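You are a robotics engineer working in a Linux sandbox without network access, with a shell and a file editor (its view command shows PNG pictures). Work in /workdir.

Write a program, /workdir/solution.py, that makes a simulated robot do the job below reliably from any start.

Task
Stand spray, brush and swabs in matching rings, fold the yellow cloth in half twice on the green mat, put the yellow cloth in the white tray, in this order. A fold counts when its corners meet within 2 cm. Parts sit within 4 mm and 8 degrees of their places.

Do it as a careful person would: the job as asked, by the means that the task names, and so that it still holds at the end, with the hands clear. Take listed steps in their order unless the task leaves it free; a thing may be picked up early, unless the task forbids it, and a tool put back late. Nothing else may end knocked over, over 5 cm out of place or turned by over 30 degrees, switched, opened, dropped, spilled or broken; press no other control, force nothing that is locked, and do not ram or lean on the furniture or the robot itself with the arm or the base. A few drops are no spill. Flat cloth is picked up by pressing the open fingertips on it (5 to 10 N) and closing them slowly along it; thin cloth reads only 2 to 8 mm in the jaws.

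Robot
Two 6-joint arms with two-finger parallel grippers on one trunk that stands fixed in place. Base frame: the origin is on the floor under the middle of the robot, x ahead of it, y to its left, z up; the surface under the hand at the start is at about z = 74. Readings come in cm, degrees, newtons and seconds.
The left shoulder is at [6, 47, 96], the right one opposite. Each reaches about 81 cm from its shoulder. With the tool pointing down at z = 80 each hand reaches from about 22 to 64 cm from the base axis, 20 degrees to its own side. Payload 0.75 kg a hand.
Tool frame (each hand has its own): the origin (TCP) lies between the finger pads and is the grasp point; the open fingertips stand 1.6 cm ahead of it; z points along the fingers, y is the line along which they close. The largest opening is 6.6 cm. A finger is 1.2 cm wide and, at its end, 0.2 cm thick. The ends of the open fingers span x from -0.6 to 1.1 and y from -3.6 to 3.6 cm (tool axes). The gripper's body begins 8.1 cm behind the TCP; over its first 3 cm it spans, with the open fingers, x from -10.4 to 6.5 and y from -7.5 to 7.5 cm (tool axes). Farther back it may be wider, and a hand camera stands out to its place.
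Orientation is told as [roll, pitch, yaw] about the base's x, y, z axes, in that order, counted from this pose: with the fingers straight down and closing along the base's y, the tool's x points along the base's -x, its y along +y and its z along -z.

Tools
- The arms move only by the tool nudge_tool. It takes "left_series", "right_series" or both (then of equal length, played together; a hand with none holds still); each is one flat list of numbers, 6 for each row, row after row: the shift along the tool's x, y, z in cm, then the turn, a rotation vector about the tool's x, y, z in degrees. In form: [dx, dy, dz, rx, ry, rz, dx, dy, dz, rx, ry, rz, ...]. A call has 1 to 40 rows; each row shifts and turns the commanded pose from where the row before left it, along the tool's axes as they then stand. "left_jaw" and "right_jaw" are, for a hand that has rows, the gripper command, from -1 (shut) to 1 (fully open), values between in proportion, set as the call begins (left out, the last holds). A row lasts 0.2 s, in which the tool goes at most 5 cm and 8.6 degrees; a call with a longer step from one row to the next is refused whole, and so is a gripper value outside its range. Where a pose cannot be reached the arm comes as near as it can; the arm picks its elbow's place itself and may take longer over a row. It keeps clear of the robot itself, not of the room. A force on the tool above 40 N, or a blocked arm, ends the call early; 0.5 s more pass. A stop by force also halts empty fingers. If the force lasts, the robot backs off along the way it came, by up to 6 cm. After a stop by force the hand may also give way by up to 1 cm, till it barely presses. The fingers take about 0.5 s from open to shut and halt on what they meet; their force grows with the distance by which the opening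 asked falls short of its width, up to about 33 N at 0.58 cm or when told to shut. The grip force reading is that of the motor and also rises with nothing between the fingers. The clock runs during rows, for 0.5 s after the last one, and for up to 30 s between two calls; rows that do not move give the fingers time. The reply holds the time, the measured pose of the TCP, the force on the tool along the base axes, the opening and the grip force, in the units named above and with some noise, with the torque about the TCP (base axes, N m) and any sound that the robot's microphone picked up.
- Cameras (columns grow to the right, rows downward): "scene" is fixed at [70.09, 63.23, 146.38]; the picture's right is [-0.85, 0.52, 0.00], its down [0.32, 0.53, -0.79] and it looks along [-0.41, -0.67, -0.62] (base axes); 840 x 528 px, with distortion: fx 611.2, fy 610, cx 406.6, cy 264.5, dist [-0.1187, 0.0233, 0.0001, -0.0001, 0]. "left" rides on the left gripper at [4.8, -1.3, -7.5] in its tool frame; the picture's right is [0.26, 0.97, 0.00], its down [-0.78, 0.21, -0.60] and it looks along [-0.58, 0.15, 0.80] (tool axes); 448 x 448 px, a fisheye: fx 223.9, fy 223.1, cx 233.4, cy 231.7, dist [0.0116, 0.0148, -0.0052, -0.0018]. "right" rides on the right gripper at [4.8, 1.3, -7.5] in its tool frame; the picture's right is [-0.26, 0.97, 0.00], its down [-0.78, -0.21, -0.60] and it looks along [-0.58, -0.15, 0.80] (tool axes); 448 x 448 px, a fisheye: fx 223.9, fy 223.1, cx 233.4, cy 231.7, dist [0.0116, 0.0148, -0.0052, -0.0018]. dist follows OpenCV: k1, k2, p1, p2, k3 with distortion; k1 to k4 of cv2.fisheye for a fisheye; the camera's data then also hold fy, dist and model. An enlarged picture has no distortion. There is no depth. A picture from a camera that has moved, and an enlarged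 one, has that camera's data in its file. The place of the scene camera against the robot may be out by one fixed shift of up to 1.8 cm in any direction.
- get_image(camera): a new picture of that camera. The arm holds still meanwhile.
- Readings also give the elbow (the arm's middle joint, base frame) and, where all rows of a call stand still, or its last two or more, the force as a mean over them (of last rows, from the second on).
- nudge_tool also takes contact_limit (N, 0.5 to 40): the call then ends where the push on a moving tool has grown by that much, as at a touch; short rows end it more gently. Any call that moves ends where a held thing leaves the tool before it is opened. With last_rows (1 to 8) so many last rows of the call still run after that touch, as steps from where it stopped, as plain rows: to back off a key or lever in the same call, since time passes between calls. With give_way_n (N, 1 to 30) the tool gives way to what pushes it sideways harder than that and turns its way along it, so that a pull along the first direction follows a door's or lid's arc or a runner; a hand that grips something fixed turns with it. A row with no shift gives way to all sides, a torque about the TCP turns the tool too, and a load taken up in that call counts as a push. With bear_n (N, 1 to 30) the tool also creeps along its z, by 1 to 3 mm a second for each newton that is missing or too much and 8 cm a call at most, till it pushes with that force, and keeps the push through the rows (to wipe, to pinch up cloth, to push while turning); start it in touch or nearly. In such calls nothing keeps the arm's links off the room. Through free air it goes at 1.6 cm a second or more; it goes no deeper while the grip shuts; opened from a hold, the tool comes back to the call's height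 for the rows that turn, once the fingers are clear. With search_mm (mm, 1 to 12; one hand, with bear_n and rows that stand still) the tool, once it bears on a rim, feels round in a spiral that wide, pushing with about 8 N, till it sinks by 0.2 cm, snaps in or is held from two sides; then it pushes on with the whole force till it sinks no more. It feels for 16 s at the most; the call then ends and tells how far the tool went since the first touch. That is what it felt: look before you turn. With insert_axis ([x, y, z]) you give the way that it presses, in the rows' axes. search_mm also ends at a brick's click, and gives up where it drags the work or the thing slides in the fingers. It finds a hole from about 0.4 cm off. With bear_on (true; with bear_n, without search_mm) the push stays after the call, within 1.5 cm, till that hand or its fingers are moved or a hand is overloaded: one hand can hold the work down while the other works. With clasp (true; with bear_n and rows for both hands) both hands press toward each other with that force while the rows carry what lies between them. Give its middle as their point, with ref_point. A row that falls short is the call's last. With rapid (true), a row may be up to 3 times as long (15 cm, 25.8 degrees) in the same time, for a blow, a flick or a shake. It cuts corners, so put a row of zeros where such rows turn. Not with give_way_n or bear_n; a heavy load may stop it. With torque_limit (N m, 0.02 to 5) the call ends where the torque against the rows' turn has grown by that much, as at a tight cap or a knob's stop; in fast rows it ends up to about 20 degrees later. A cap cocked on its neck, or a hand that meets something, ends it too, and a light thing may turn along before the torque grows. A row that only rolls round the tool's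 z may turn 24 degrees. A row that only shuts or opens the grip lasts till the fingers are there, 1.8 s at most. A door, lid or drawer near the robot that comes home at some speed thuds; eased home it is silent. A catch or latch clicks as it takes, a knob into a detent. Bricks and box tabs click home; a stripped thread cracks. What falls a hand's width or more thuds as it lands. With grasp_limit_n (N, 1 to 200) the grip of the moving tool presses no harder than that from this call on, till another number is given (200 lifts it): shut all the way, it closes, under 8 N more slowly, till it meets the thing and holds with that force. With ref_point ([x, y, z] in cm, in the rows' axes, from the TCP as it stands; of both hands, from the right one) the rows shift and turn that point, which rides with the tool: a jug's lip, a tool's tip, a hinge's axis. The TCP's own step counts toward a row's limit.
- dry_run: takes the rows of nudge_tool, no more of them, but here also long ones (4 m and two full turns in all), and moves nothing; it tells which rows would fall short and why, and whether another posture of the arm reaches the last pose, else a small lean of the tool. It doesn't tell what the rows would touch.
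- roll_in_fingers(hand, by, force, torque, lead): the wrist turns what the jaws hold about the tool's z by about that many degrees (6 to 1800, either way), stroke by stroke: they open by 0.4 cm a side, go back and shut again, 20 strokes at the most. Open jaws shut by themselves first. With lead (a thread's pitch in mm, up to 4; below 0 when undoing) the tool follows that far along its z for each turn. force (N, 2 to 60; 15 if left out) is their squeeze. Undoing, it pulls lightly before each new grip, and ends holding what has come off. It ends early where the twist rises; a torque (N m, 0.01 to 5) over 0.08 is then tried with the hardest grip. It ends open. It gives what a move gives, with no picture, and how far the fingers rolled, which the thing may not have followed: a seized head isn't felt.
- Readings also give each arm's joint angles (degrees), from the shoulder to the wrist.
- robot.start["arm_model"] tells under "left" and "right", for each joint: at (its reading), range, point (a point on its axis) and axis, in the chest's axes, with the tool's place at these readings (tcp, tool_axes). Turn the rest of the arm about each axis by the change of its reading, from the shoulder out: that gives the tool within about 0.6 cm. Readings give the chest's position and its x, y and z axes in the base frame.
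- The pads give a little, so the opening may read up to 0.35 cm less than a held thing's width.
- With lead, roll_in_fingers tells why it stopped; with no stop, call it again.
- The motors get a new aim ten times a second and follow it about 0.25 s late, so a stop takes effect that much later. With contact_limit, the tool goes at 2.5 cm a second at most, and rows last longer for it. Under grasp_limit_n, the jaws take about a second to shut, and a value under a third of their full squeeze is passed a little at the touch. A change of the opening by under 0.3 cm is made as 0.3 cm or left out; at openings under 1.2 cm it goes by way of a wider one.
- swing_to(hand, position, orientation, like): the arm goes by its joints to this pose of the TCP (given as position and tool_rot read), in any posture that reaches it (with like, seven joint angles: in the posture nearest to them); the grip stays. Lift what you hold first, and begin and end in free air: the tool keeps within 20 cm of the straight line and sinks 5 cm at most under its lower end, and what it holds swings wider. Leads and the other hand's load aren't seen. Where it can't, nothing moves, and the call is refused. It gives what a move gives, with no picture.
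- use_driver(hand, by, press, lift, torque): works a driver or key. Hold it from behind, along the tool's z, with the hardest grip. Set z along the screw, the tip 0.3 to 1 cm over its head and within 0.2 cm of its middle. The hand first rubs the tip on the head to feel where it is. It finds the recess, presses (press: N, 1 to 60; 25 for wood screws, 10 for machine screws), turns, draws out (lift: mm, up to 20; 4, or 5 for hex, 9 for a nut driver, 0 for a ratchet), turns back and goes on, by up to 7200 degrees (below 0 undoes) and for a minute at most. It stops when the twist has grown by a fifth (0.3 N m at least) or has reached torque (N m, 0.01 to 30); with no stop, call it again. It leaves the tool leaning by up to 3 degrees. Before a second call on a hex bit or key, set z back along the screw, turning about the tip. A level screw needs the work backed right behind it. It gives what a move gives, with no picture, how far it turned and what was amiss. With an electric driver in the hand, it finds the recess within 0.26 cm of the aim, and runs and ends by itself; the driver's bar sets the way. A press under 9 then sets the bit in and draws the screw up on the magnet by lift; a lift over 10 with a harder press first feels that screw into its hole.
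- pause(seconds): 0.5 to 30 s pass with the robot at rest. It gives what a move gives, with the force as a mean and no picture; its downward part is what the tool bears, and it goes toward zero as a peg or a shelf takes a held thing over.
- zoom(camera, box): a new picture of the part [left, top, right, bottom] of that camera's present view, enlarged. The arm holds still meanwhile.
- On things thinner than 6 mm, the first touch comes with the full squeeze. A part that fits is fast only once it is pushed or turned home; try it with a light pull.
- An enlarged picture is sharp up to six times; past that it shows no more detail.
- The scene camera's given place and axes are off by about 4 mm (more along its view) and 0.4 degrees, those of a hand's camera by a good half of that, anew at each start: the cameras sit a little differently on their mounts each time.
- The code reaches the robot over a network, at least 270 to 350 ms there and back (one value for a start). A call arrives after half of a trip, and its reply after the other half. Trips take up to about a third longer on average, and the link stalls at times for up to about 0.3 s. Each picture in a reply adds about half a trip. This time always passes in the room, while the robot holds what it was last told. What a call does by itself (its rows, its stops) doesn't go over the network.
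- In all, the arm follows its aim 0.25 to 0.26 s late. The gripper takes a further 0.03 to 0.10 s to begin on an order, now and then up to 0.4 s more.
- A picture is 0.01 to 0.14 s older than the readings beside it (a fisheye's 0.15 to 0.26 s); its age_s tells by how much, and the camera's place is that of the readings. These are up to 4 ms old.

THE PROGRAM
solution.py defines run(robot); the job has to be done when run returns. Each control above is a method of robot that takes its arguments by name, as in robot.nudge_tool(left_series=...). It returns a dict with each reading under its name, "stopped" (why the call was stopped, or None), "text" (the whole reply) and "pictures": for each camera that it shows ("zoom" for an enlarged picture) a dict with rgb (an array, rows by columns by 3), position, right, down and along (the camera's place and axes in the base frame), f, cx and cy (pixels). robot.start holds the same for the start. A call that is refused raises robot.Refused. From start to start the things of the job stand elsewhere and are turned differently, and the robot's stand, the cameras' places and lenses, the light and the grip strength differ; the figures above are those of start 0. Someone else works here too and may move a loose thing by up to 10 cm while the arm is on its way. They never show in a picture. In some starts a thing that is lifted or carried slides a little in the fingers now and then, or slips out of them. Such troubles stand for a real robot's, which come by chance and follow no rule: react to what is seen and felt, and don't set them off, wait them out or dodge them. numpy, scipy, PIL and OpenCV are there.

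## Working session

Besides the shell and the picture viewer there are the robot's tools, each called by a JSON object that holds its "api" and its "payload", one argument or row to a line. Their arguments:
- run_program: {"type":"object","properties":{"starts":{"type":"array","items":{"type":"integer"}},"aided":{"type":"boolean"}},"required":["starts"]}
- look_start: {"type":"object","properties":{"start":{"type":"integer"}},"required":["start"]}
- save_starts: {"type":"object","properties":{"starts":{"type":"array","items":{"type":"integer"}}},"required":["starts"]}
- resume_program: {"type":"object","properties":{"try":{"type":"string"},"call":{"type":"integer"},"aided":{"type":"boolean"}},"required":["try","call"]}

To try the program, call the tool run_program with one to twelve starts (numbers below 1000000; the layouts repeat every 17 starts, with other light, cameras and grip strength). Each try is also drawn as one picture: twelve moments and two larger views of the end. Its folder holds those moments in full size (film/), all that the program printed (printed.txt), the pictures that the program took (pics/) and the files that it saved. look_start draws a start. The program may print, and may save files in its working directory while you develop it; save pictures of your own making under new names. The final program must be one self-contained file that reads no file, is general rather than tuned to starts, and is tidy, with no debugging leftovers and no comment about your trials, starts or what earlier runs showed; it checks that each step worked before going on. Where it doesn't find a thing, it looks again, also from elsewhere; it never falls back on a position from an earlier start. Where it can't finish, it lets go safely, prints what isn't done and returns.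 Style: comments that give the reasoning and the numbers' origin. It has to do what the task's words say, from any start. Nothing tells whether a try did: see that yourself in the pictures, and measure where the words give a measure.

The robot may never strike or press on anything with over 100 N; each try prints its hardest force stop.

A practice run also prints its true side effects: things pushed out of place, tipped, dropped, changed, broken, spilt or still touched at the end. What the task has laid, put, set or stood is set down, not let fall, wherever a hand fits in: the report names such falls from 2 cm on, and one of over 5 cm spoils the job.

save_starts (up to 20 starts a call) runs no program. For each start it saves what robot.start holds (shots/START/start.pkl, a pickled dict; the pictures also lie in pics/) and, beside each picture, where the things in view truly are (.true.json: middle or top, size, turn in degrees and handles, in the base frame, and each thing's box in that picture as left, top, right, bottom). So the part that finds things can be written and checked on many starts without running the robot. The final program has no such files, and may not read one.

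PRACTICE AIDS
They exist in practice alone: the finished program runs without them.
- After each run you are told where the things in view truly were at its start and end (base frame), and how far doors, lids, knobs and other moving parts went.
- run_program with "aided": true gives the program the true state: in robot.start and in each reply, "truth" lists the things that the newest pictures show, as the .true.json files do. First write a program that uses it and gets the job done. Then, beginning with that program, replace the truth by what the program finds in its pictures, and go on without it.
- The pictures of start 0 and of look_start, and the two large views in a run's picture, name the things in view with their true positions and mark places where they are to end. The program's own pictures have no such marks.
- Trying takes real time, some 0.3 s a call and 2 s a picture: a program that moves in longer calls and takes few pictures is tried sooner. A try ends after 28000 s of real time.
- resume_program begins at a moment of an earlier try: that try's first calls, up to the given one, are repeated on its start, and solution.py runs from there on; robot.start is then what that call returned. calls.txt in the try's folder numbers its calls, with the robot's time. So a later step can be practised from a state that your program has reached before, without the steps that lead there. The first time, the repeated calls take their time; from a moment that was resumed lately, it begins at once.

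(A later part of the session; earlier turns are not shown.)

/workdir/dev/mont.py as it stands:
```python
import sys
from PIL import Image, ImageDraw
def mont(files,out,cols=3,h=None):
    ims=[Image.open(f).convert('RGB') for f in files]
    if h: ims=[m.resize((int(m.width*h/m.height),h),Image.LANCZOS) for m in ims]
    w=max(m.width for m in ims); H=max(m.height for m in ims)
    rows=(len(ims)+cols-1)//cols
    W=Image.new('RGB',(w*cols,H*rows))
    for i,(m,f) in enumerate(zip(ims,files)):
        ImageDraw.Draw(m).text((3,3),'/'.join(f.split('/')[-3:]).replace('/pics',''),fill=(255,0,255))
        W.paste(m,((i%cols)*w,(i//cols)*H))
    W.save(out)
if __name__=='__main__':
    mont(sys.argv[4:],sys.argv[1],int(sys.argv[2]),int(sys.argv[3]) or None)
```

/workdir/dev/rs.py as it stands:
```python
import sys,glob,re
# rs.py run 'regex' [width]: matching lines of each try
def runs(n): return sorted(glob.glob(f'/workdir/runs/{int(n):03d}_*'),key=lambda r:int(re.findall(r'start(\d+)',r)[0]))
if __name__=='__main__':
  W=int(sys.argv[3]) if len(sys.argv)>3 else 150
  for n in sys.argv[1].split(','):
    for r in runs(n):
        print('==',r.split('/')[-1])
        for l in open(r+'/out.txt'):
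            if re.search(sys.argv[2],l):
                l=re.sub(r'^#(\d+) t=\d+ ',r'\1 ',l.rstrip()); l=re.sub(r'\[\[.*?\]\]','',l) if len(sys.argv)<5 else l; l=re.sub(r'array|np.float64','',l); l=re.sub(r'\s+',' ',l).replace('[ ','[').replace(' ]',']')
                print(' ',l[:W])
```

```bash
cd /workdir; python3 dev/rs.py 021 ' V |FOLD|TRAY|TROUBLE|NIP|PINCHED|gaps|down2' 190; ls runs/021_start0
```

```text
== 021_start0
  0 V {'lip': 0.4, 'u': 1, 'spine': 1.2, 'd': 3.2, 'extra': 1.0}
  14 NIP left 0 2.01 0.72 [0.14 -0.05 0.] [0.22 -0.04 0.]
  21 NIP right 0 1.67 0.29 [-0.08 -0.05 0.] [-0.19 0.1 0.]
  26 gaps 0.23 0.29
  37 FOLD1 c [36.8, 5.1, 74.4] top 75.5 c0 [29.6 21.6 74.5] 3-0 [0.7 0.4 -0.2] 2-1 [-2.4 0.6 -0.1] 0-1 [-0.4 32.4 0.1] max 32.8
  46 NIP right 0 1.99 0.72 [0.2 0.14 0.] [0.37 0.46 0.]
  58 NIP left 0 2.15 0.87 [0.54 -0.03 0.] [0.56 -0.06 0.]
  65 gaps 0.27 0.72
  69 gaps 0.27 0.72
  71 down2 c [39.9, 1.2, 75.0] top 77.3 c0 [30.8 -5.8 74.4] 3-0 [0.7 -1.1 0.] 2-1 [0.6 -3.1 0.] 0-1 [-3.3 -1.6 0.1] max 4.2
  79 FOLD2 c [40.0, 1.2, 74.9] top 76.9 c0 [30.8 -5.8 74.4] 3-0 [0.7 -1.1 -0.1] 2-1 [0.6 -3. 0.] 0-1 [-3.3 -1.5 0.1] max 4.2
  93 PINCHED right 0 14 0.32 [0.14 0.36 0.] [0.14 -0.2 0.]
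  112 TRAY c [40.6, -27.7, 76.0] top 78.7 c0 [33.6 -20.7 74.5] 3-0 [0.4 -2.1 0.1] 2-1 [-1.3 2. 0.] 0-1 [-2.7 4.6 0.] max 5.3
== 021_start24
  0 V {'lip': 0.75, 'u': 1, 'spine': 1.2, 'd': 3.2, 'extra': 1.0}
  14 NIP left 0 0.27 0.24 [-0.08 0.05 0.] [0.07 -0.15 0.]
  21 NIP right 0 0.83 0.82 [-0.4 0.03 0.] [-0.37 0.41 0.]
  26 gaps 0.24 0.22
  37 FOLD1 c [37.2, 5.3, 74.4] top 75.6 c0 [30. 22.4 74.5] 3-0 [0.4 -0.8 -0.2] 2-1 [0.4 -0.7 -0.1] 0-1 [0.9 32.4 0.1] max 33.1
  46 NIP right 0 0.44 0.44 [0.37 0.19 0.] [0.78 0.44 0.]
  58 NIP left 0 1.72 0.61 [0.42 0.29 0.] [0.24 -0.16 0.]
  66 gaps 0.54 0.42
  70 gaps 0.27 0.41
  72 down2 c [39.4, 0.8, 74.9] top 78.1 c0 [30. -5.6 74.7] 3-0 [0.3 0.5 -0.2] 2-1 [-1.9 0.9 0.] 0-1 [-2.5 1. 0.4] max 2.7
  80 FOLD2 c [39.3, 1.0, 74.8] top 77.6 c0 [30. -5.6 74.7] 3-0 [0.3 0.5 -0.2] 2-1 [-2. 0.9 0.] 0-1 [-2.5 1. 0.4] max 2.7
  97 PINCHED right 0 12 0.42 [0.11 0.4 0.] [1.06 -0.57 0.]
  115 TRAY c [40.7, -28.5, 75.9] top 78.2 c0 [35.2 -19.9 74.5] 3-0 [2. 0.5 0.] 2-1 [0.9 5.3 0.] 0-1 [3.3 6.8 0.] max 9.0
== 021_start38
  0 V {'lip': 0.4, 'u': -1, 'spine': 1.2, 'd': 3.2, 'extra': 1.0}
  14 NIP left 0 1.21 0.37 [0. -0.01 0.] [0.01 -0.11 0.]
  21 NIP right 0 1.15 0.28 [-0.07 0.01 0.] [-0.05 0.26 0.]
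  26 gaps 0.15 0.28
  37 FOLD1 c [37.3, 4.4, 74.4] top 75.5 c0 [29.7 21.4 74.5] 3-0 [0.4 -1. -0.2] 2-1 [0.4 -0.8 -0.1] 0-1 [0.2 32.4 0.1] max 33.2
  46 NIP right 0 0.59 0.59 [0.15 0.28 0.] [0.17 1.02 0.]
  58 NIP left 0 0.59 0.31 [0.37 0.2 0.] [0.33 0.15 0.]
  66 gaps 0.22 0.19
  70 gaps 0.22 0.19
  72 down2 c [36.9, 1.2, 75.1] top 77.2 c0 [42.6 -5.5 74.3] 3-0 [0.9 -0.4 0.] 2-1 [-0.5 -3.9 -0.1] 0-1 [-3.6 -1.8 -0.1] max 4.0
  80 FOLD2 c [36.9, 1.3, 75.1] top 77.4 c0 [42.6 -5.5 74.3] 3-0 [0.9 -0.4 0.] 2-1 [-0.6 -3.9 -0.1] 0-1 [-3.6 -1.8 -0.1] max 4.0
  97 PINCHED right 0 0 0.25 [0.1 0.03 0.] [0.02 0.07 0.]
  115 TRAY c [37.6, -29.6, 75.7] top 78.8 c0 [38.9 -36.5 74.5] 3-0 [2.7 -1.4 0.] 2-1 [-1.9 -7.3 -0.1] 0-1 [-7.1 -4.3 -0.1] max 8.3
== 021_start64
  0 V {'lip': 0.75, 'u': -1, 'spine': 1.2, 'd': 3.2, 'extra': 4.0}
  14 NIP left 0 2.77 0.68 [0.1 -0.08 0.] [0.23 -0.1 0.]
  21 NIP right 0 0.25 0.25 [-0.07 0.21 0.] [-0.07 0.56 0.]
  26 gaps 0.23 0.25
  37 FOLD1 c [37.3, 4.9, 74.4] top 75.5 c0 [29.8 21.9 74.5] 3-0 [0.5 -0.8 -0.2] 2-1 [0.3 -0.8 -0.1] 0-1 [0.5 32.3 0.1] max 33.1
  46 NIP right 0 0.86 0.42 [0.31 0.37 0.] [0.52 0.62 0.]
  58 NIP left 0 2.13 0.4 [0.14 -0.29 0.] [-0.04 -0.55 0.]
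  66 gaps 0.29 0.36
  70 gaps 0.29 0.34
  72 down2 c [36.6, 1.2, 74.9] top 77.2 c0 [43.9 -7.9 74.3] 3-0 [1.5 2.3 0.] 2-1 [0. 0.3 -0.1] 0-1 [-1.7 -3.8 -0.4] max 4.4
  80 FOLD2 c [36.5, 1.1, 74.9] top 77.5 c0 [43.9 -8. 74.3] 3-0 [1.5 2.3 0.] 2-1 [0. 0.3 -0.2] 0-1 [-1.7 -3.8 -0.3] max 4.4
  94 PINCHED right 0 0 0.32 [0.15 -0.16 0.] [-0.19 0.2 0.]
  112 TRAY c [37.8, -24.5, 75.2] top 78.0 c0 [46.8 -32.8 74.5] 3-0 [1.2 3.4 0.] 2-1 [0.7 0.3 -0.2] 0-1 [0.1 -5.3 -0.5] max 5.6
== 021_start70
  0 V {'lip': 0.4, 'u': 1, 'spine': 1.8, 'd': 3.2, 'extra': 4.0}
  14 NIP left 0 0.27 0.22 [-0.1 0.09 0.] [0.3 0.06 0.]
  22 NIP right 0 0.95 0.46 [0.06 0.45 0.] [0.28 0.51 0.]
  27 gaps 0.22 0.19
  38 FOLD1 c [37.2, 1.2, 74.4] top 75.5 c0 [29.6 18. 74.5] 3-0 [0.4 -0.5 -0.2] 2-1 [0.2 -0.5 -0.1] 0-1 [0.1 32.3 0.1] max 32.8
  47 NIP right 0 3.08 0.19 [0.39 0.3 0.] [0.41 0.58 0.]
  59 NIP left 0 1.49 0.78 [0.48 0.13 0.] [0.46 0.11 0.]
  66 gaps 0.27 0.19
  70 gaps 0.27 0.19
  72 down2 c [40.2, 1.2, 75.0] top 77.3 c0 [30.3 -5.7 74.4] 3-0 [1.8 -0.1 -0.1] 2-1 [-0.2 -1.2 0.] 0-1 [-4.5 -0.6 0.1] max 4.5
  80 FOLD2 c [40.2, 1.3, 74.9] top 77.6 c0 [30.2 -5.8 74.5] 3-0 [1.8 -0.1 -0.2] 2-1 [-0.2 -1.2 0.] 0-1 [-4.6 -0.7 0.2] max 4.7
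  94 PINCHED right 0 18 0.68 [0.76 0.49 0.] [0.59 -0.35 0.]
  112 TRAY c [39.5, -30.4, 75.8] top 78.9 c0 [35.3 -29.1 74.5] 3-0 [9.8 13. -0.1] 2-1 [7.2 11. -0.2] 0-1 [-2. 0.4 0.] max 16.3
== 021_start100
  0 V {'lip': 0.75, 'u': 1, 'spine': 1.8, 'd': 3.2, 'extra': 4.0}
  14 NIP left 0 2.96 0.85 [0.01 -0.18 0.] [0.03 -0.25 0.]
  21 NIP right 0 1.29 0.26 [-0.03 0.17 0.] [-0.19 0.28 0.]
  27 gaps 0.22 0.26
  38 FOLD1 c [37.4, 1.8, 74.4] top 75.6 c0 [29.8 18.7 74.5] 3-0 [0.5 -1.4 -0.2] 2-1 [0.1 -0.2 -0.1] 0-1 [0.8 32.2 0.1] max 32.4
  47 NIP right 0 1.18 0.81 [0.28 0.08 0.] [0.56 0.36 0.]
  59 NIP left 0 1.63 0.18 [0.85 0.12 0.] [0.94 0.07 0.]
  66 gaps 0.18 0.78
  70 gaps 0.18 0.74
  72 down2 c [38.5, 4.1, 75.4] top 78.4 c0 [31.2 -8.1 74.5] 3-0 [3. 14.8 -0.2] 2-1 [5.7 12.3 0.] 0-1 [-1.9 -1.1 0.2] max 15.4
  80 FOLD2 c [38.4, 4.2, 75.3] top 78.3 c0 [31.2 -8.2 74.4] 3-0 [3. 14.9 -0.1] 2-1 [5.7 12.3 0.] 0-1 [-1.9 -1.2 0.1] max 15.5
  94 PINCHED right 0 20 0.26 [0.49 0.22 0.] [0.24 -0.13 0.]
  113 TRAY c [41.2, -33.4, 76.0] top 79.8 c0 [33.2 -28. 74.5] 3-0 [12.5 6.1 3.1] 2-1 [10.1 6. 2.3] 0-1 [-6.4 -0.7 0.] max 18.0
== 021_start105
  0 V {'lip': 0.4, 'u': -1, 'spine': 1.8, 'd': 3.2, 'extra': 1.0}
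  14 NIP left 0 1.49 0.66 [0.05 0.05 0.] [0.3 0.06 0.]
  21 NIP right 0 3.83 0.59 [0.01 0.07 0.] [-0.07 0.13 0.]
  26 gaps 0.23 0.23
  37 FOLD1 c [37.5, 5.1, 74.4] top 75.6 c0 [30. 22. 74.5] 3-0 [0.6 -0.7 -0.2] 2-1 [0.4 -0.6 -0.1] 0-1 [0.4 32.4 0.1] max 33.0
  46 NIP right 0 1.32 0.33 [0.51 0.32 0.] [0.86 0.36 0.]
  58 NIP left 0 0.73 0.69 [-0.18 -0.08 0.] [-0.07 -0.24 0.]
  65 gaps 0.2 0.3
  69 gaps 0.2 0.2
  71 down2 c [37.2, 1.5, 75.1] top 77.0 c0 [44.5 -7.1 74.3] 3-0 [0.4 0.8 0.1] 2-1 [-0.2 -0.5 0.] 0-1 [-1.7 -3.4 -0.2] max 3.8
  79 FOLD2 c [37.0, 1.5, 75.1] top 77.6 c0 [44.5 -7.1 74.3] 3-0 [0.4 0.8 0.1] 2-1 [0. -0.3 -0.2] 0-1 [-1.5 -3.1 -0.4] max 3.5
  93 PINCHED right 0 0 0.26 [0.01 0.13 0.] [-0.27 0.19 0.]
  112 TRAY c [38.3, -25.8, 75.4] top 77.9 c0 [44. -28.9 74.9] 3-0 [1.8 -3.1 -0.4] 2-1 [1.4 0.2 -0.4] 0-1 [-1.6 1.9 -2.] max 3.8
== 021_start128
  0 V {'lip': 0.75, 'u': -1, 'spine': 1.8, 'd': 3.2, 'extra': 1.0}
  14 NIP left 0 1.2 0.38 [0.01 0.07 0.] [0.06 -0.04 0.]
  21 NIP right 0 2.93 0.24 [-0.11 -0.07 0.] [-0.35 0.13 0.]
  27 gaps 0.19 0.24
  38 FOLD1 c [37.4, 5.5, 74.5] top 76.6 c0 [30.1 22.2 74.3] 3-0 [2.9 0. 0.] 2-1 [-1.9 0.5 -0.1] 0-1 [-0.2 32.4 -0.1] max 32.5
  47 NIP right 0 1.06 0.72 [0.18 0.06 0.] [0.5 0.22 0.]
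  59 NIP left 0 1.44 0.62 [0.78 0.2 0.] [0.99 0.27 0.]
  67 gaps 0.22 0.67
  71 gaps 0.22 0.29
  73 down2 c [36.8, 1.3, 75.1] top 76.9 c0 [45.1 -3.9 74.3] 3-0 [-0.6 -2.4 0.] 2-1 [-0.7 -3.5 -0.5] 0-1 [0.5 0.7 -0.5] max 4.4
  81 FOLD2 c [36.8, 1.2, 75.1] top 77.2 c0 [45.1 -3.9 74.3] 3-0 [-0.6 -2.4 0.] 2-1 [-0.3 -3.2 -0.4] 0-1 [0.9 1.1 -0.4] max 4.5
  95 PINCHED right 0 0 0.31 [0.22 -0.07 0.] [-0.43 0.3 0.]
  113 TRAY c [37.7, -24.7, 75.5] top 78.0 c0 [45.6 -31. 74.5] 3-0 [-0.5 -0.9 0.] 2-1 [1.6 -0.1 -0.2] 0-1 [1.4 0.5 -0.5] max 1.6
== 021_start141
  0 V {'lip': 0.4, 'u': 1, 'spine': 0.9, 'd': 3.2, 'extra': 1.0}
  14 NIP left 0 0.24 0.17 [0.01 -0.13 0.] [0.22 -0.1 0.]
  22 NIP right 0 3.74 0.28 [-0.01 -0.01 0.] [-0.09 -0.05 0.]
  27 gaps 0.17 0.28
  38 FOLD1 c [36.8, 1.8, 74.4] top 75.6 c0 [29.4 18.8 74.5] 3-0 [0.2 -0.9 -0.2] 2-1 [0.2 -0.9 -0.1] 0-1 [0.4 32.3 0.1] max 33.2
  47 NIP right 0 1.12 0.21 [0.39 0.28 0.] [0.48 1.03 0.]
  59 NIP left 0 1.01 0.8 [0.92 0.11 0.] [0.84 -0.06 0.]
  67 gaps 0.24 0.21
  71 gaps 0.24 0.21
  73 down2 c [39.8, 1.4, 75.1] top 78.5 c0 [30.6 -4.3 75.9] 3-0 [2.9 -4.4 -0.4] 2-1 [0. -3.1 -0.7] 0-1 [-3. -0.8 0.9] max 5.3
  81 FOLD2 c [39.9, 1.4, 75.0] top 78.3 c0 [30.6 -4.3 76.2] 3-0 [2.9 -4.4 -0.6] 2-1 [0.1 -3.1 -0.7] 0-1 [-2.9 -0.8 1.2] max 5.3
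  95 PINCHED right 0 16 0.32 [0.47 0.21 0.] [0.61 -0.51 0.]
  114 TRAY c [40.2, -37.4, 75.5] top 78.3 c0 [34.3 -29.4 76.3] 3-0 [-1.2 0.3 -0.5] 2-1 [-1.2 3.9 0.] 0-1 [-0.2 3. 1.8] max 4.1
== 021_start153
  0 V {'lip': 0.75, 'u': 1, 'spine': 0.9, 'd': 3.2, 'extra': 4.0}
  14 NIP left 0 0.44 0.44 [-0.02 -0.03 0.] [0.33 -0.28 0.]
  21 NIP right 0 2.79 0.84 [0.07 0.32 0.] [-0.13 0.69 0.]
  26 gaps 0.23 0.23
  37 FOLD1 c [37.9, 4.3, 74.5] top 77.2 c0 [29.6 21.5 74.4] 3-0 [0.3 -2.1 -0.1] 2-1 [4.3 -1.7 0.] 0-1 [0.3 32.3 0.1] max 34.2
  46 NIP right 0 0.46 0.21 [0.44 0.23 0.] [0.78 0.48 0.]
  58 NIP left 0 2.71 0.59 [0.75 0.22 0.] [0.53 0.02 0.]
  65 gaps 0.25 0.21
  69 gaps 0.23 0.21
  71 down2 c [39.0, 3.6, 75.3] top 78.6 c0 [33.4 -11. 74.3] 3-0 [2.6 20.6 0.] 2-1 [2.3 11.5 -0.1] 0-1 [0.7 -5.2 -0.1] max 20.8
  79 FOLD2 c [39.0, 3.6, 75.2] top 78.4 c0 [33.4 -11. 74.3] 3-0 [2.6 20.6 0.] 2-1 [2.3 11.5 0.] 0-1 [0.7 -5.2 0.] max 20.8
  93 PINCHED right 0 34 0.23 [0.21 0.16 0.] [0.34 -0.12 0.]
  112 TRAY c [39.3, -23.7, 75.8] top 78.5 c0 [29.6 -16.6 74.5] 3-0 [9.1 4.4 -0.2] 2-1 [17.7 5.3 2.4] 0-1 [-1. 3.4 -0.4] max 19.0
== 021_start177
  0 V {'lip': 0.4, 'u': -1, 'spine': 0.9, 'd': 3.2, 'extra': 4.0}
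  14 NIP left 0 1.42 0.26 [-0.03 0.01 0.] [0.14 -0.18 0.]
  21 NIP right 0 3.01 0.27 [0.07 -0.01 0.] [-0.13 -0.03 0.]
  27 gaps 0.26 0.27
  38 FOLD1 c [36.9, 5.3, 74.4] top 75.6 c0 [29.6 22.4 74.5] 3-0 [0.3 -0.9 -0.2] 2-1 [0.3 -0.9 -0.1] 0-1 [0.6 32.3 0.1] max 33.2
  47 NIP right 0 3.81 0.22 [0.19 0.15 0.] [0.15 0.2 0.]
  59 NIP left 0 1.87 0.62 [0.03 -0.14 0.] [0.16 0.07 0.]
  66 gaps 0.29 0.22
  70 gaps 0.27 0.24
  72 down2 c [37.6, 1.6, 74.8] top 76.9 c0 [44.6 -6.2 74.3] 3-0 [-0.4 -1.5 0.] 2-1 [-0.7 -3.5 -0.1] 0-1 [-1.4 -2.8 -0.3] max 4.7
  80 FOLD2 c [37.6, 1.6, 74.7] top 76.5 c0 [44.6 -6.2 74.3] 3-0 [-0.4 -1.5 0.] 2-1 [-0.7 -3.4 0.] 0-1 [-1.4 -2.7 -0.3] max 4.6
  94 PINCHED right 0 0 0.29 [0.21 -0.09 0.] [-0.1 0.23 0.]
  112 TRAY c [38.1, -25.5, 75.4] top 77.5 c0 [43.4 -28.7 74.8] 3-0 [2.4 -4.2 -0.3] 2-1 [0.7 -3.2 -2.8] 0-1 [-2.2 0.7 -2.7] max 4.9
== 021_start191
  0 V {'lip': 0.75, 'u': -1, 'spine': 0.9, 'd': 3.2, 'extra': 4.0}
  14 NIP left 0 1.5 0.26 [0.06 0.1 0.] [0.28 0.07 0.]
  21 NIP right 0 0.26 0.22 [0.05 -0.12 0.] [0.35 0.11 0.]
  26 gaps 0.26 0.22
  37 FOLD1 c [36.9, 5.0, 74.4] top 75.6 c0 [29.1 21.8 74.5] 3-0 [0.3 -0.9 -0.2] 2-1 [0. -0.8 -0.2] 0-1 [-0.5 32.4 0.] max 33.2
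  46 NIP right 0 1.28 0.26 [0.43 0.16 0.] [0.68 0.07 0.]
  58 NIP left 0 2.18 0.83 [0.7 -0.22 0.] [0.6 -0.06 0.]
  65 gaps 0.26 0.26
  69 gaps 0.26 0.26
  71 down2 c [37.3, 0.3, 74.9] top 77.2 c0 [45.3 -7. 74.3] 3-0 [-0.1 -0.2 0.1] 2-1 [1.5 0.2 -0.2] 0-1 [0.7 -0.3 -0.5] max 1.5
  79 FOLD2 c [37.2, 0.3, 74.9] top 76.8 c0 [45.3 -7. 74.3] 3-0 [-0.1 -0.2 0.1] 2-1 [1.5 0.3 -0.2] 0-1 [0.7 -0.2 -0.5] max 1.5
  93 PINCHED right 0 0 0.29 [0.2 -0.13 0.] [0.08 0.01 0.]
  111 TRAY c [38.7, -29.9, 75.3] top 78.0 c0 [46.8 -35.8 74.5] 3-0 [0.4 -0.4 1.4] 2-1 [2. -0.1 0.4] 0-1 [1.6 -0.6 -1.1] max 2.3
calls.txt
dbg_008_map.png
dbg_025_up1.png
dbg_035_map.png
dbg_037_FOLD1_right.png
dbg_044_pressed.png
dbg_050_nipped.png
dbg_056_pressed.png
dbg_061_nipped.png
dbg_064_up2.png
dbg_068_turned2.png
dbg_077_map.png
dbg_079_FOLD2_right.png
dbg_097_pinch.png
dbg_100_upT.png
dbg_104_overT.png
dbg_112_TRAY_right.png
film
film.png
keep_037_FOLD1_right.pkl
keep_079_FOLD2_right.pkl
keep_112_TRAY_right.pkl
log.pkl
out.txt
pics
printed.txt
solution.py
```

```bash
cd /workdir; python3 dev/mont.py /tmp/m.png 6 300 $(for s in 24 38 64 70 191; do ls runs/021_start$s/dbg_*{pressed,nipped,turned2,FOLD2_right}.png | sort; done)
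```

```text
(no output)
```

View /tmp/m.png

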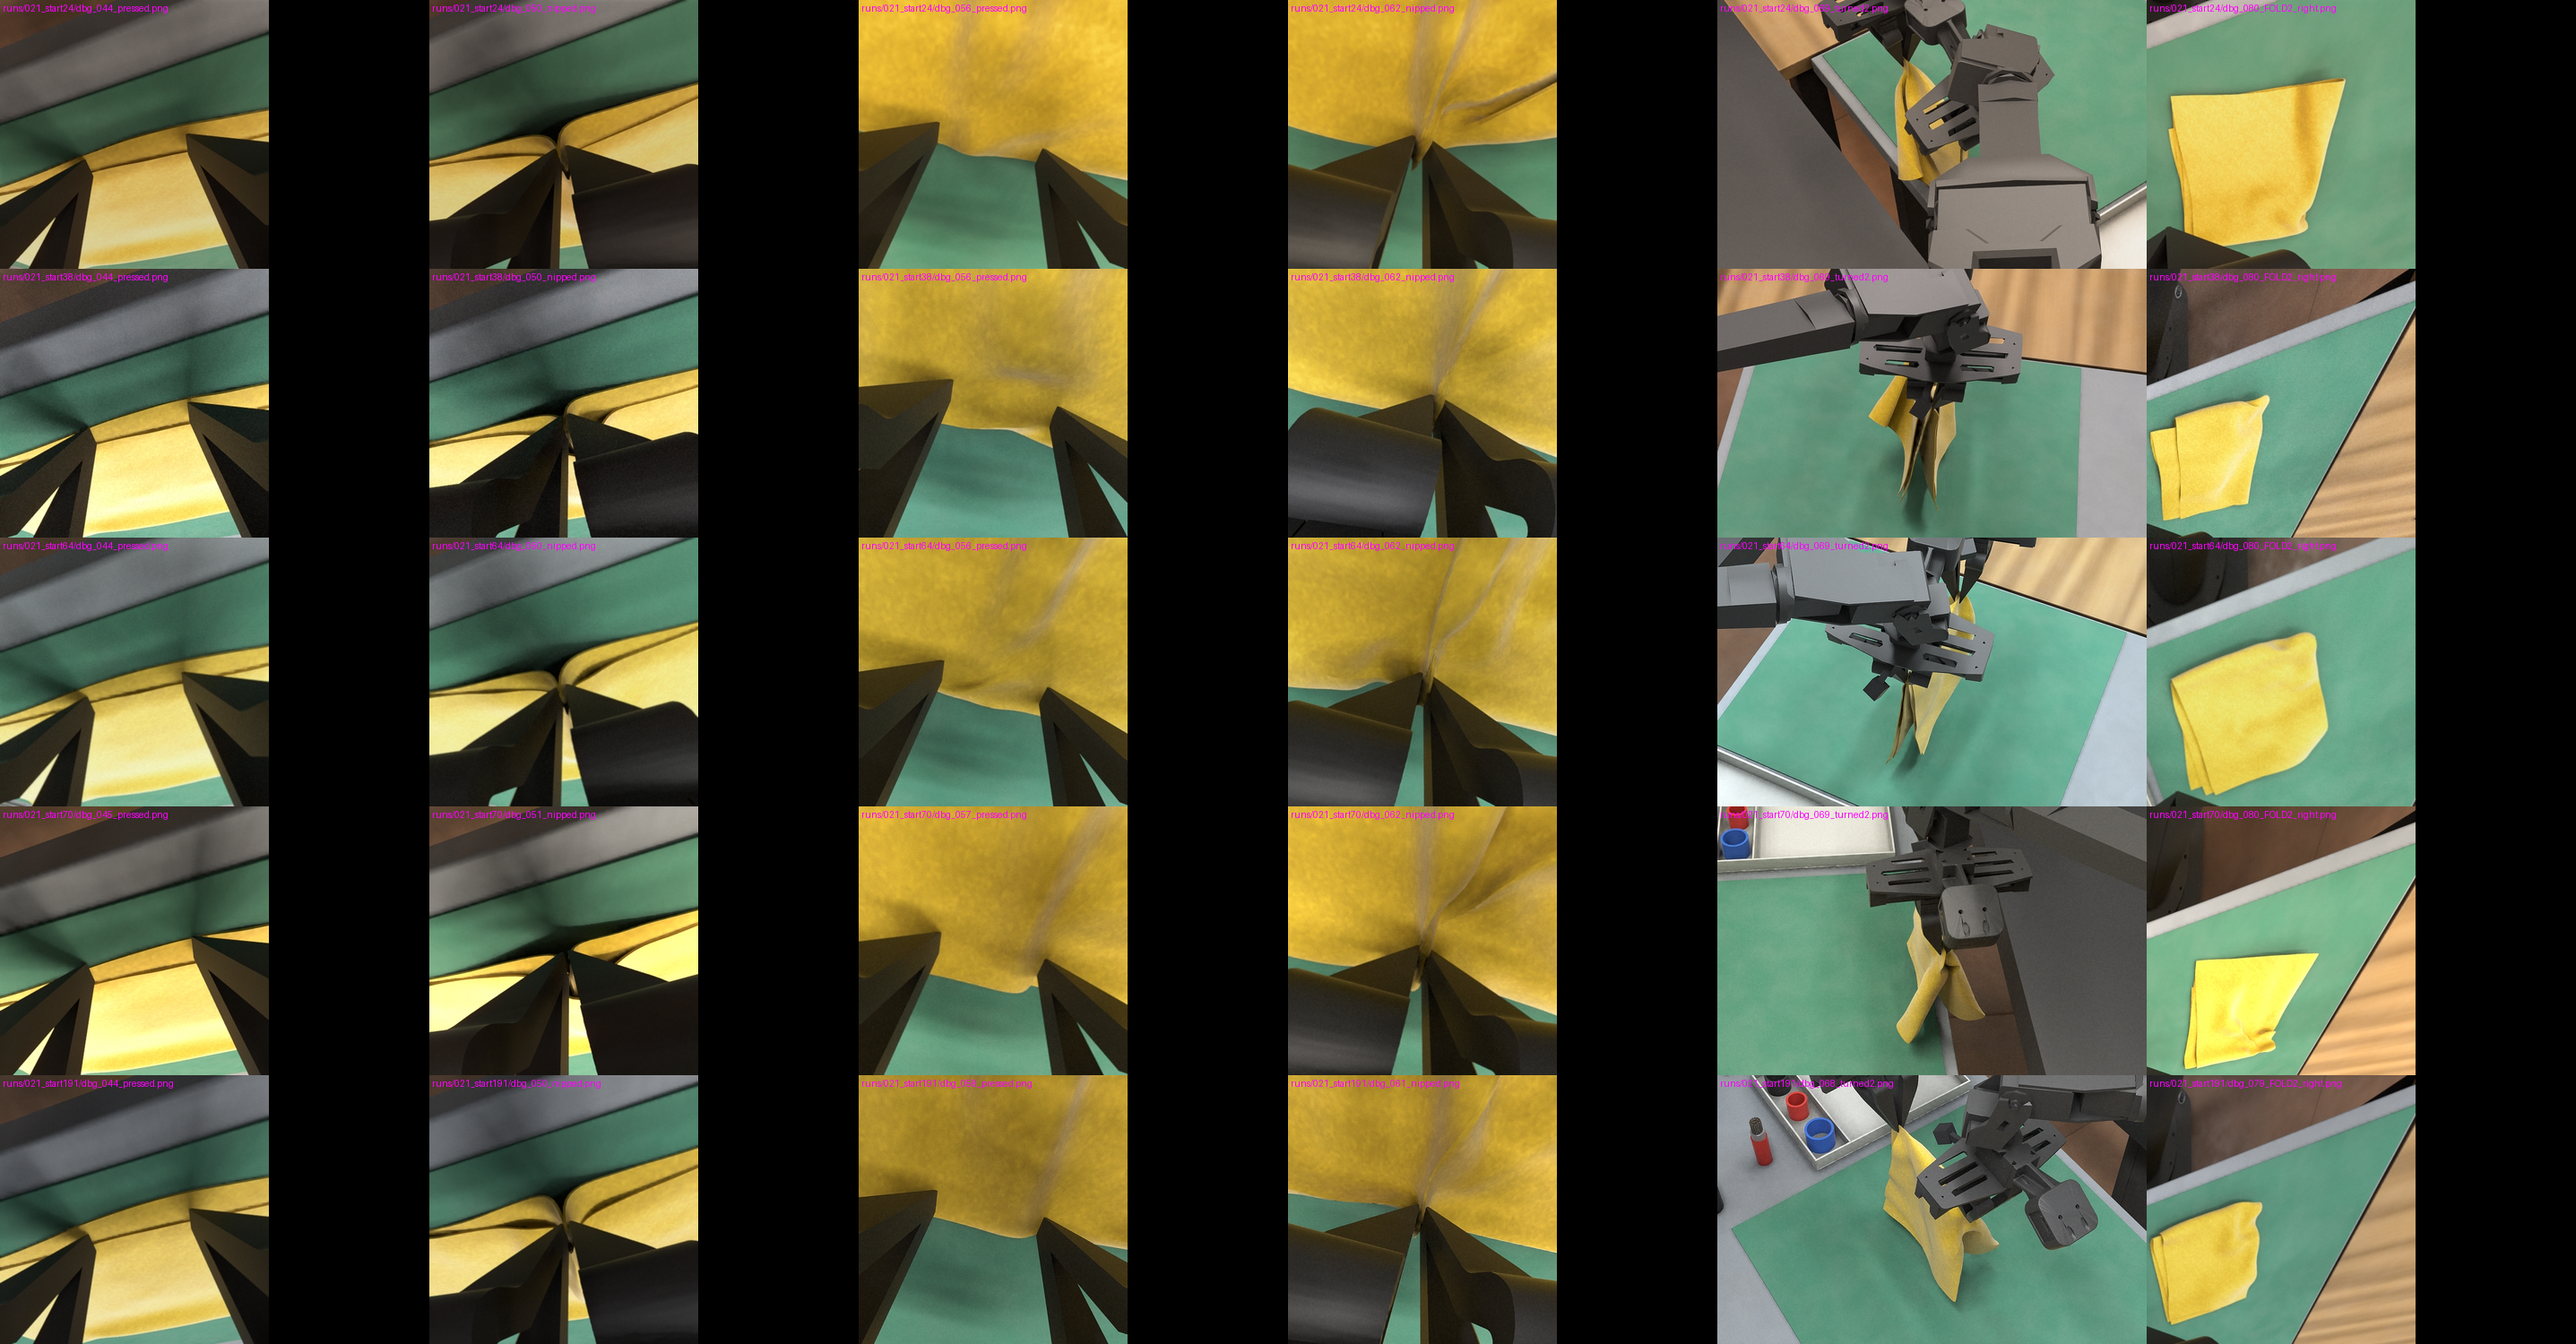

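```bash
cd /workdir; cat dev/mont.py; python3 dev/mont.py /tmp/m.png 5 280 $(for s in 24 64 105 128 177 191; do ls runs/021_start$s/dbg_*{FOLD2_right,pinch,upT,overT,TRAY_right}.png | sort; done)
```

```text
import sys
from PIL import Image, ImageDraw
def mont(files,out,cols=3,h=None):
    ims=[Image.open(f).convert('RGB') for f in files]
    if h: ims=[m.resize((int(m.width*h/m.height),h),Image.LANCZOS) for m in ims]
    w=max(m.width for m in ims); H=max(m.height for m in ims)
    rows=(len(ims)+cols-1)//cols
    W=Image.new('RGB',(w*cols,H*rows))
    for i,(m,f) in enumerate(zip(ims,files)):
        ImageDraw.Draw(m).text((3,3),'/'.join(f.split('/')[-3:]).replace('/pics',''),fill=(255,0,255))
        W.paste(m,((i%cols)*w,(i//cols)*H))
    W.save(out)
if __name__=='__main__':
    mont(sys.argv[4:],sys.argv[1],int(sys.argv[2]),int(sys.argv[3]) or None)
```

View /tmp/m.png

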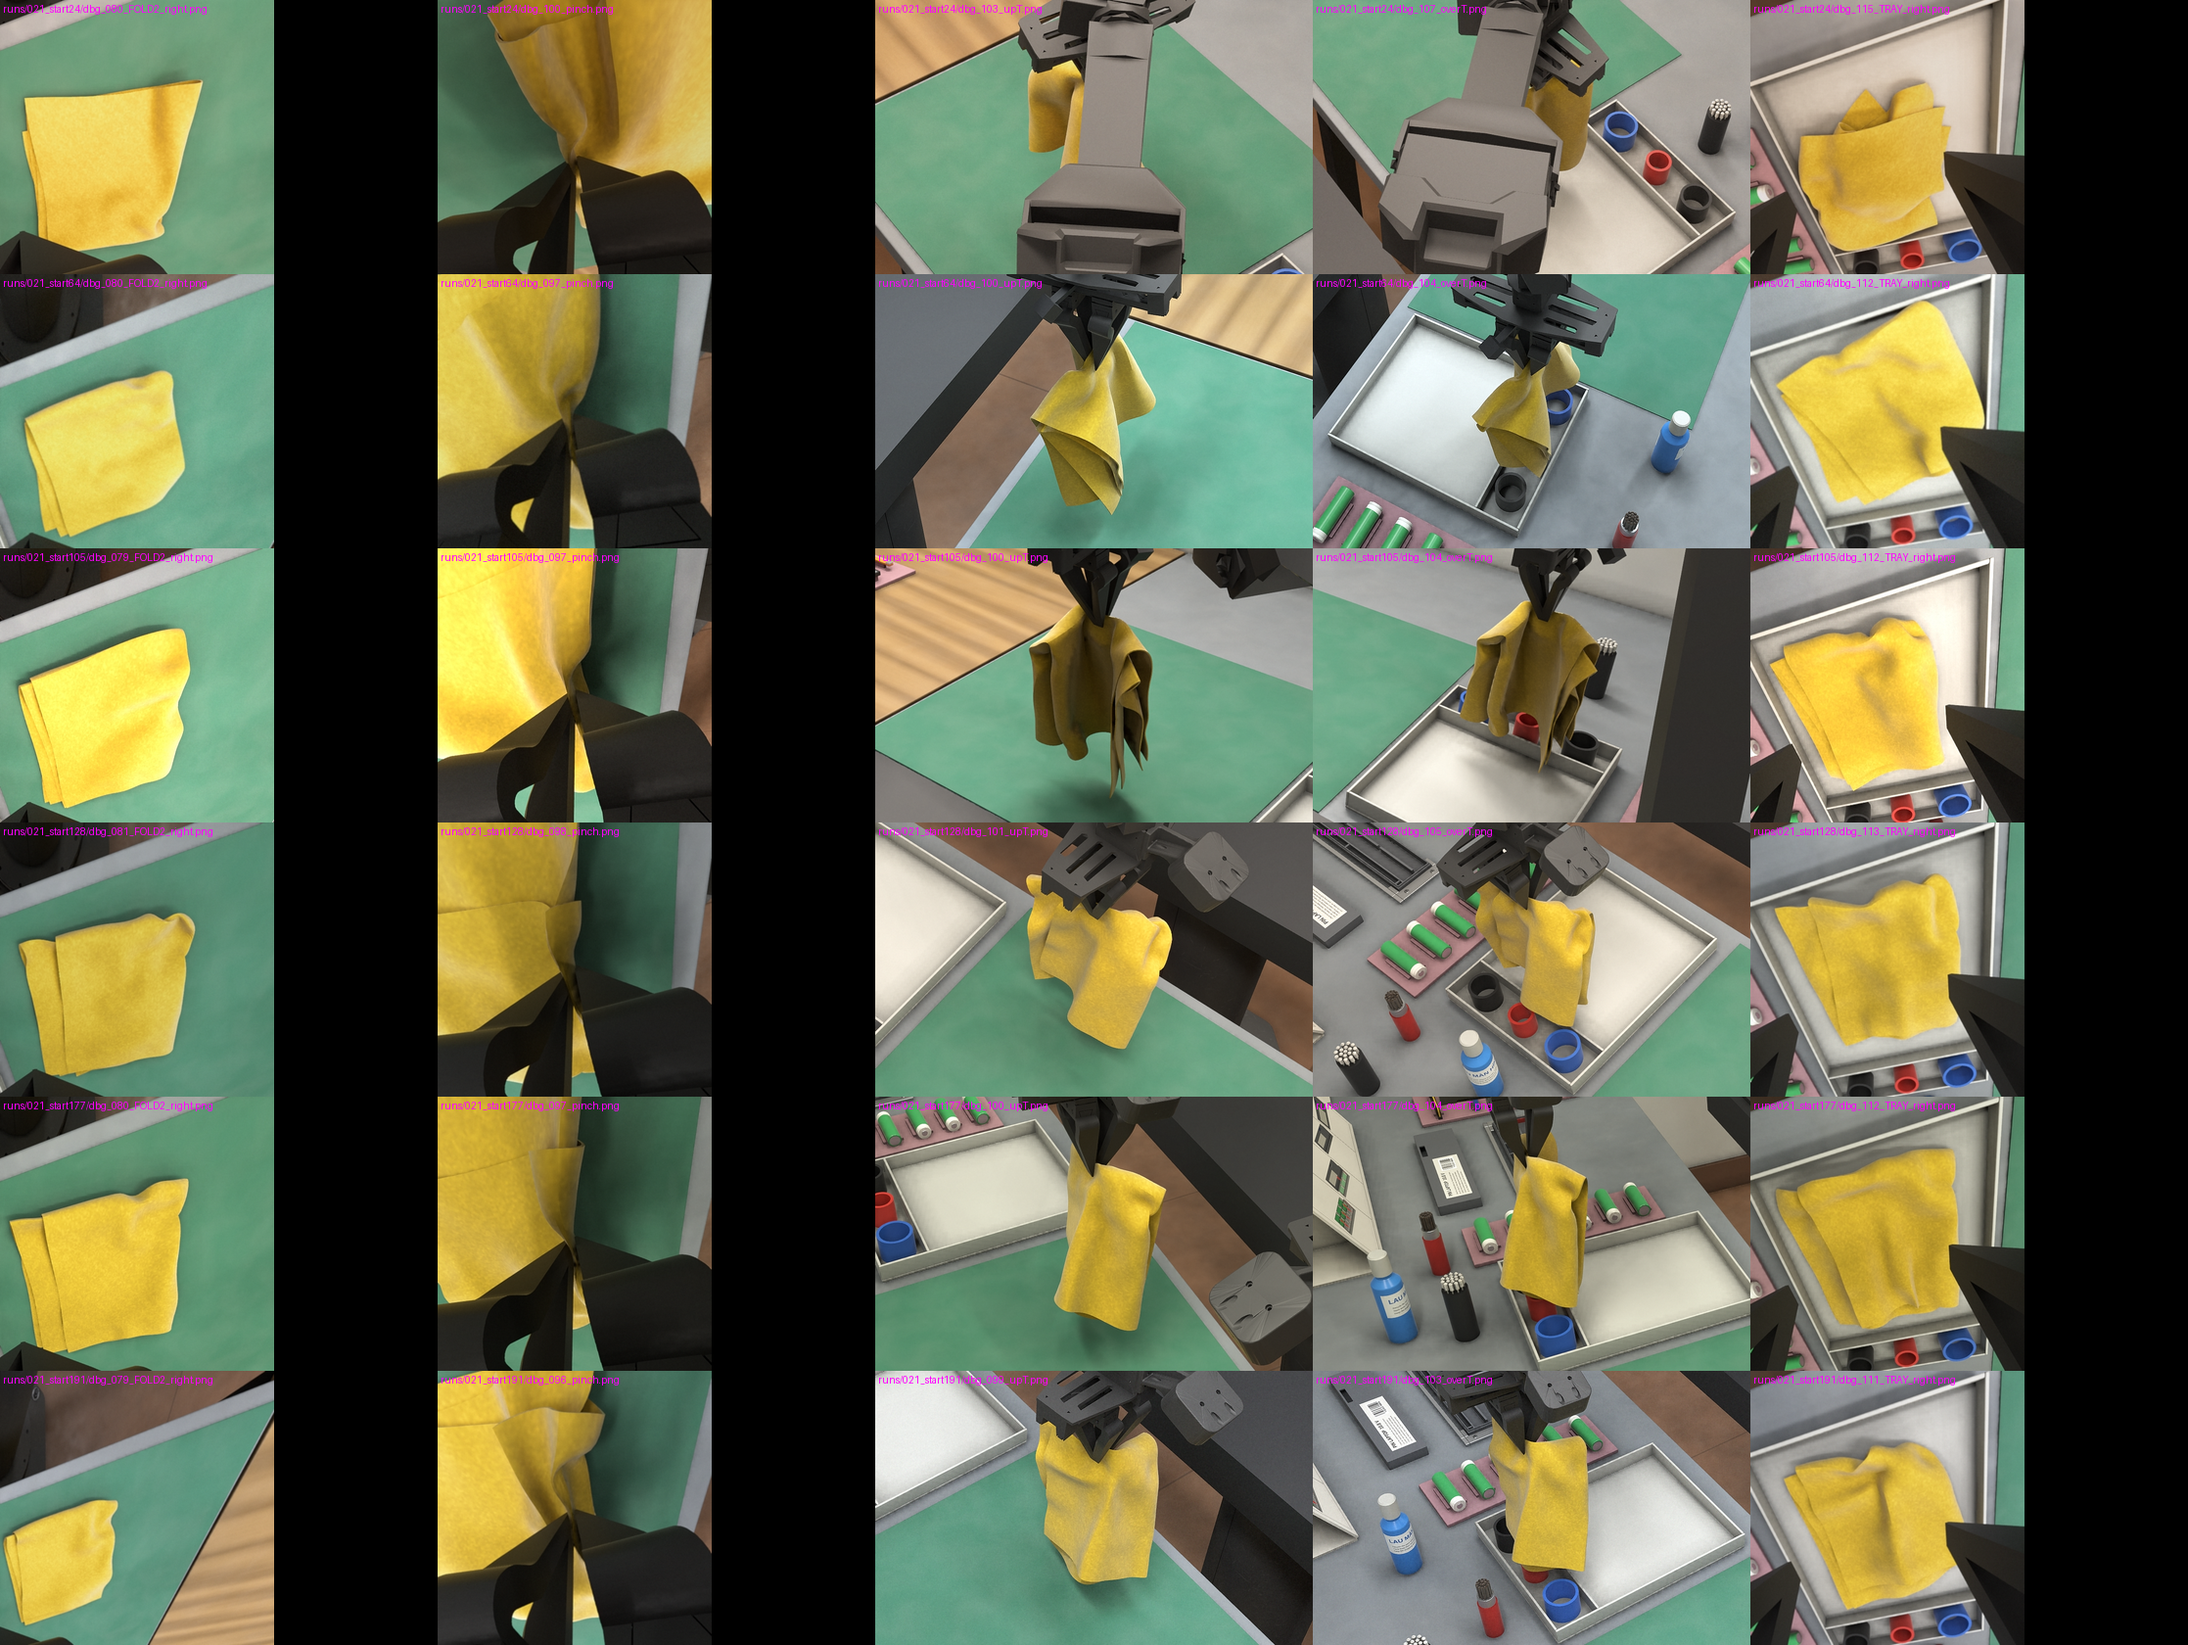

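```bash
cd /workdir; python3 dev/rs.py 018 'FOLD|TRAY|TROUBLE|down|placed|laid|released' 170 | head -70; sed -n 1,75p src/old/x_fold_018.py
```

```text
== 018_start0
  86 FOLD1 top 75.7 dL [-0.1 -0.6 0.8] dR [-1.7 0. 0.3] dB [-1.8 32.2 0.] max 32.3
  165 FOLD2 top 77.7 dL [-2.6 -11.1 -0.8] dR [-1.8 0.1 0.3] dB [2.2 9.5 0.8] max 11.4
  227 TROUBLE Traceback (most recent call last):
== 018_start24
  85 FOLD1 top 75.7 dL [0.2 -0.7 1.1] dR [-1.3 -0.2 0.] dB [-0.8 32.2 0.] max 32.4
  162 FOLD2 top 76.2 dL [1.2 1.4 -1.2] dR [-2. 0.1 0.2] dB [0.2 -2.5 1.2] max 3.6
  189 laid top 77.9 dL [1.1 -0.4 -1.7] dR [-3.4 -0.1 0.4] dB [-3.3 -0.8 2.5] max 4.2
  193 TRAY top 77.9 dL [1.1 0. -1.8] dR [-3.5 -0.1 0.4] dB [-3.3 -1.1 2.5] max 4.3
== 018_start38
  111 FOLD1 top 76.8 dL [-1.6 -1.6 1.8] dR [4.4 0.9 0.4] dB [-1.2 32.3 0.] max 32.3
  211 FOLD2 top 78.0 dL [-11.1 -11.7 -1.] dR [4.7 1.3 0.5] dB [9.7 11.2 1.] max 16.2
  275 TROUBLE Traceback (most recent call last):
== 018_start64
  85 FOLD1 top 75.7 dL [1.2 -0.7 0.4] dR [0.4 0.2 0.5] dB [-1.1 32.2 0.] max 32.2
  168 FOLD2 top 77.8 dL [0.6 0.4 0.2] dR [0.8 0. 0.3] dB [1.6 -1.4 0.] max 2.4
  236 TROUBLE Traceback (most recent call last):
== 018_start70
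  98 FOLD1 top 75.7 dL [-1.4 -1.6 0.6] dR [-1.3 -0.7 0.] dB [-0.6 32.2 0.1] max 32.9
  172 FOLD2 top 78.0 dL [-10.5 -11.3 -0.2] dR [-1.9 0. 0.] dB [9.5 8.9 1.6] max 15.4
  219 TROUBLE Traceback (most recent call last):
== 018_start100
  123 FOLD1 top 76.7 dL [-2.7 -0.3 0.8] dR [4.2 2.7 0.5] dB [-0.1 32.3 0.] max 32.3
  201 FOLD2 top 77.8 dL [-6.5 -12.3 0.7] dR [3.6 2.1 0.3] dB [7.1 6. 0.3] max 13.9
  224 laid top 80.1 dL [-18.7 -15.5 0.7] dR [4.7 -4.2 -2.] dB [19.2 -8.3 0.2] max 24.3
  228 TRAY top 80.1 dL [-20.5 -16.9 0.] dR [4.7 -4.2 -2.] dB [19.1 -8.2 0.] max 26.6
== 018_start105
== 018_start128
== 018_start141
== 018_start153
== 018_start177
== 018_start191
def CLOTH(rig, tag, hands=(), pts=None, m=4):
    for h in hands:
        v = rig.look(h); z = rig.enlarge(h, v, [h.pose[0] + h.pose[1][:, 2] * 1.3] if pts is None else [pts[h]], m); LOG.image(z.rgb, tag.strip() + '_' + h.name); LOG.keep(tag.strip() + '_' + h.name, v, z)
    if not hands: rig.look()
    c = np.array(TRUE('yellow cloth')); t = LOG.truth['yellow cloth']
    P(tag, c.tolist(), 'top', t['top_z'], 'dL', (c[3] - c[0]).round(1), 'dR', (c[2] - c[1]).round(1), 'dB', (c[0] - c[1]).round(1), 'max %.1f' % max(length(a - b) for a in c for b in c))
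    return c

def pinch(F, hand, corner, normals, out, d, layers, lean=0, roll=3):
    rig = F.rig; w = d + 1.2
    for attempt in range(3):
        t = Touch(hand, at_height(corner - out * d, MAT_TOP + 0.15), out, roll + (0, -1.5, 1.5)[attempt], lean)
        def aim(view, reach):
            c = corner_in(view, corner, normals, reach) if normals else None
            P('  corner', None if c is None else c - corner)
            return corner if c is None else c
        corner = aim(F.hover([t], 5, w)[0], 1.5); t.spot = at_height(corner - out * d, t.spot[2])
        rig.move({hand: [t.over(2.2, w)]}, step=1.5, hold=1)
        corner = aim(rig.look(hand), 0.8); t.spot = at_height(corner - out * d, t.spot[2])
        F.press(t, 7, w)
        corner = aim(rig.look(hand), 0.8); t.inset = level(t.spot - corner)
        F.work_jaws(t, list(np.arange(w - 1, 1.2, -1)) + [0], 7)
        rig.stay([hand], 2, jaws={hand: 0})
        P('PINCHED', hand.name, attempt, t.lean, hand.opening, 'inset err', t.inset + out * d, 'drift', t.point - t.spot)
        if hand.opening > 0.08 + 0.04 * layers:
            F.lift(t, 1); return t
        rig.stay([hand], 2, jaws={hand: 2}); F.lift(t, 3)
    raise Trouble('no pinch')

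def arc_path(touch, end, across_fold, H, lean1):
    start = touch.point
    twist = -2 * wrap(bearing(touch.out) - bearing(across_fold))
    lean0 = heading(touch.yaw) * touch.lean
    poses = []
    for s in np.linspace(0, 1, 25)[1:]:
        f = (1 - np.cos(np.pi * s)) / 2
        point = start + f * (end - start) + UP * H * (4 * f * (1 - f)) ** 0.7
        lean = lean0 + f * (lean1 - lean0); radial = unit(level(point - touch.hand.shoulder))
        for extra in range(0, 60, 1):
            l = lean + radial * extra
            pose = touch.pose(point, tool_axes(touch.yaw + twist * smooth_step((s - 0.1) / 0.7), length(l), bearing(l)))
            if length(touch.hand.elbow_and_wrist(touch.hand.as_read(pose))[1] - touch.hand.shoulder) < 59.0: break
        poses.append(pose)
    return poses

def lay(F, ts, targets, normals, across_fold, layers, leans, V, tag):
    rig, bench, hands = F.rig, F.bench, [t.hand for t in ts]; targets = list(targets)
    starts = [t.point for t in ts]
    def ends(): return [at_height(c + mirrored(t.inset, across_fold), MAT_TOP + layers * LAYER + 0.2) for c, t in zip(targets, ts)]
    e0 = ends(); paths = [arc_path(t, e, across_fold, V['H'], l) for t, e, l in zip(ts, e0, leans)]
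    def part(a, b): return {t.hand: [(p[0] + e - f, p[1]) for p in path[a:b]] for t, path, e, f in zip(ts, paths, ends(), e0)}
    for a, b, reach in ((0, 13, 2.0), (13, 20, 1.0)):
        rig.move(part(a, b), step=2.0, hold=1)
        for k, h in enumerate(hands):
            c = corner_in(bench.locate(h), at_height(targets[k], MAT_TOP + layers * LAYER / 2), normals[k], reach)
            P('  bottom', h.name, None if c is None else c - targets[k], h.opening)
            if c is not None: targets[k] = c
        rig.look()
    rig.move(part(20, 24), step=0.8, hold=1)
    P('  at', *[t.point - e for t, e in zip(ts, ends())])
    CLOTH(rig, '  end' + tag)
    outward = [mirrored(t.out, across_fold) for t in ts]
    rig.move({t.hand: [(t.hand.pose[0] + o * 0.6 + UP * 0.4, t.hand.pose[1])] for t, o in zip(ts, outward)}, step=0.5, hold=1, jaws={h: 2.2 for h in hands})
    rig.move({h: [raised(h.pose, 4)] for h in hands}, step=1.0)
    CLOTH(rig, '  open' + tag, hands, dict(zip(hands, ends())))
    return targets, ends(), outward

def iron(F, hand, spot, out, L, V):
    t = Touch(hand, spot, out, V['iroll'])
    F.hover([t], 4)
    F.press(t, 4)
    F.work_jaws(t, np.arange(1.3, L + 0.1, 0.9), 4)
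    F.lift(t, 3)

def pinch_test(F):
```

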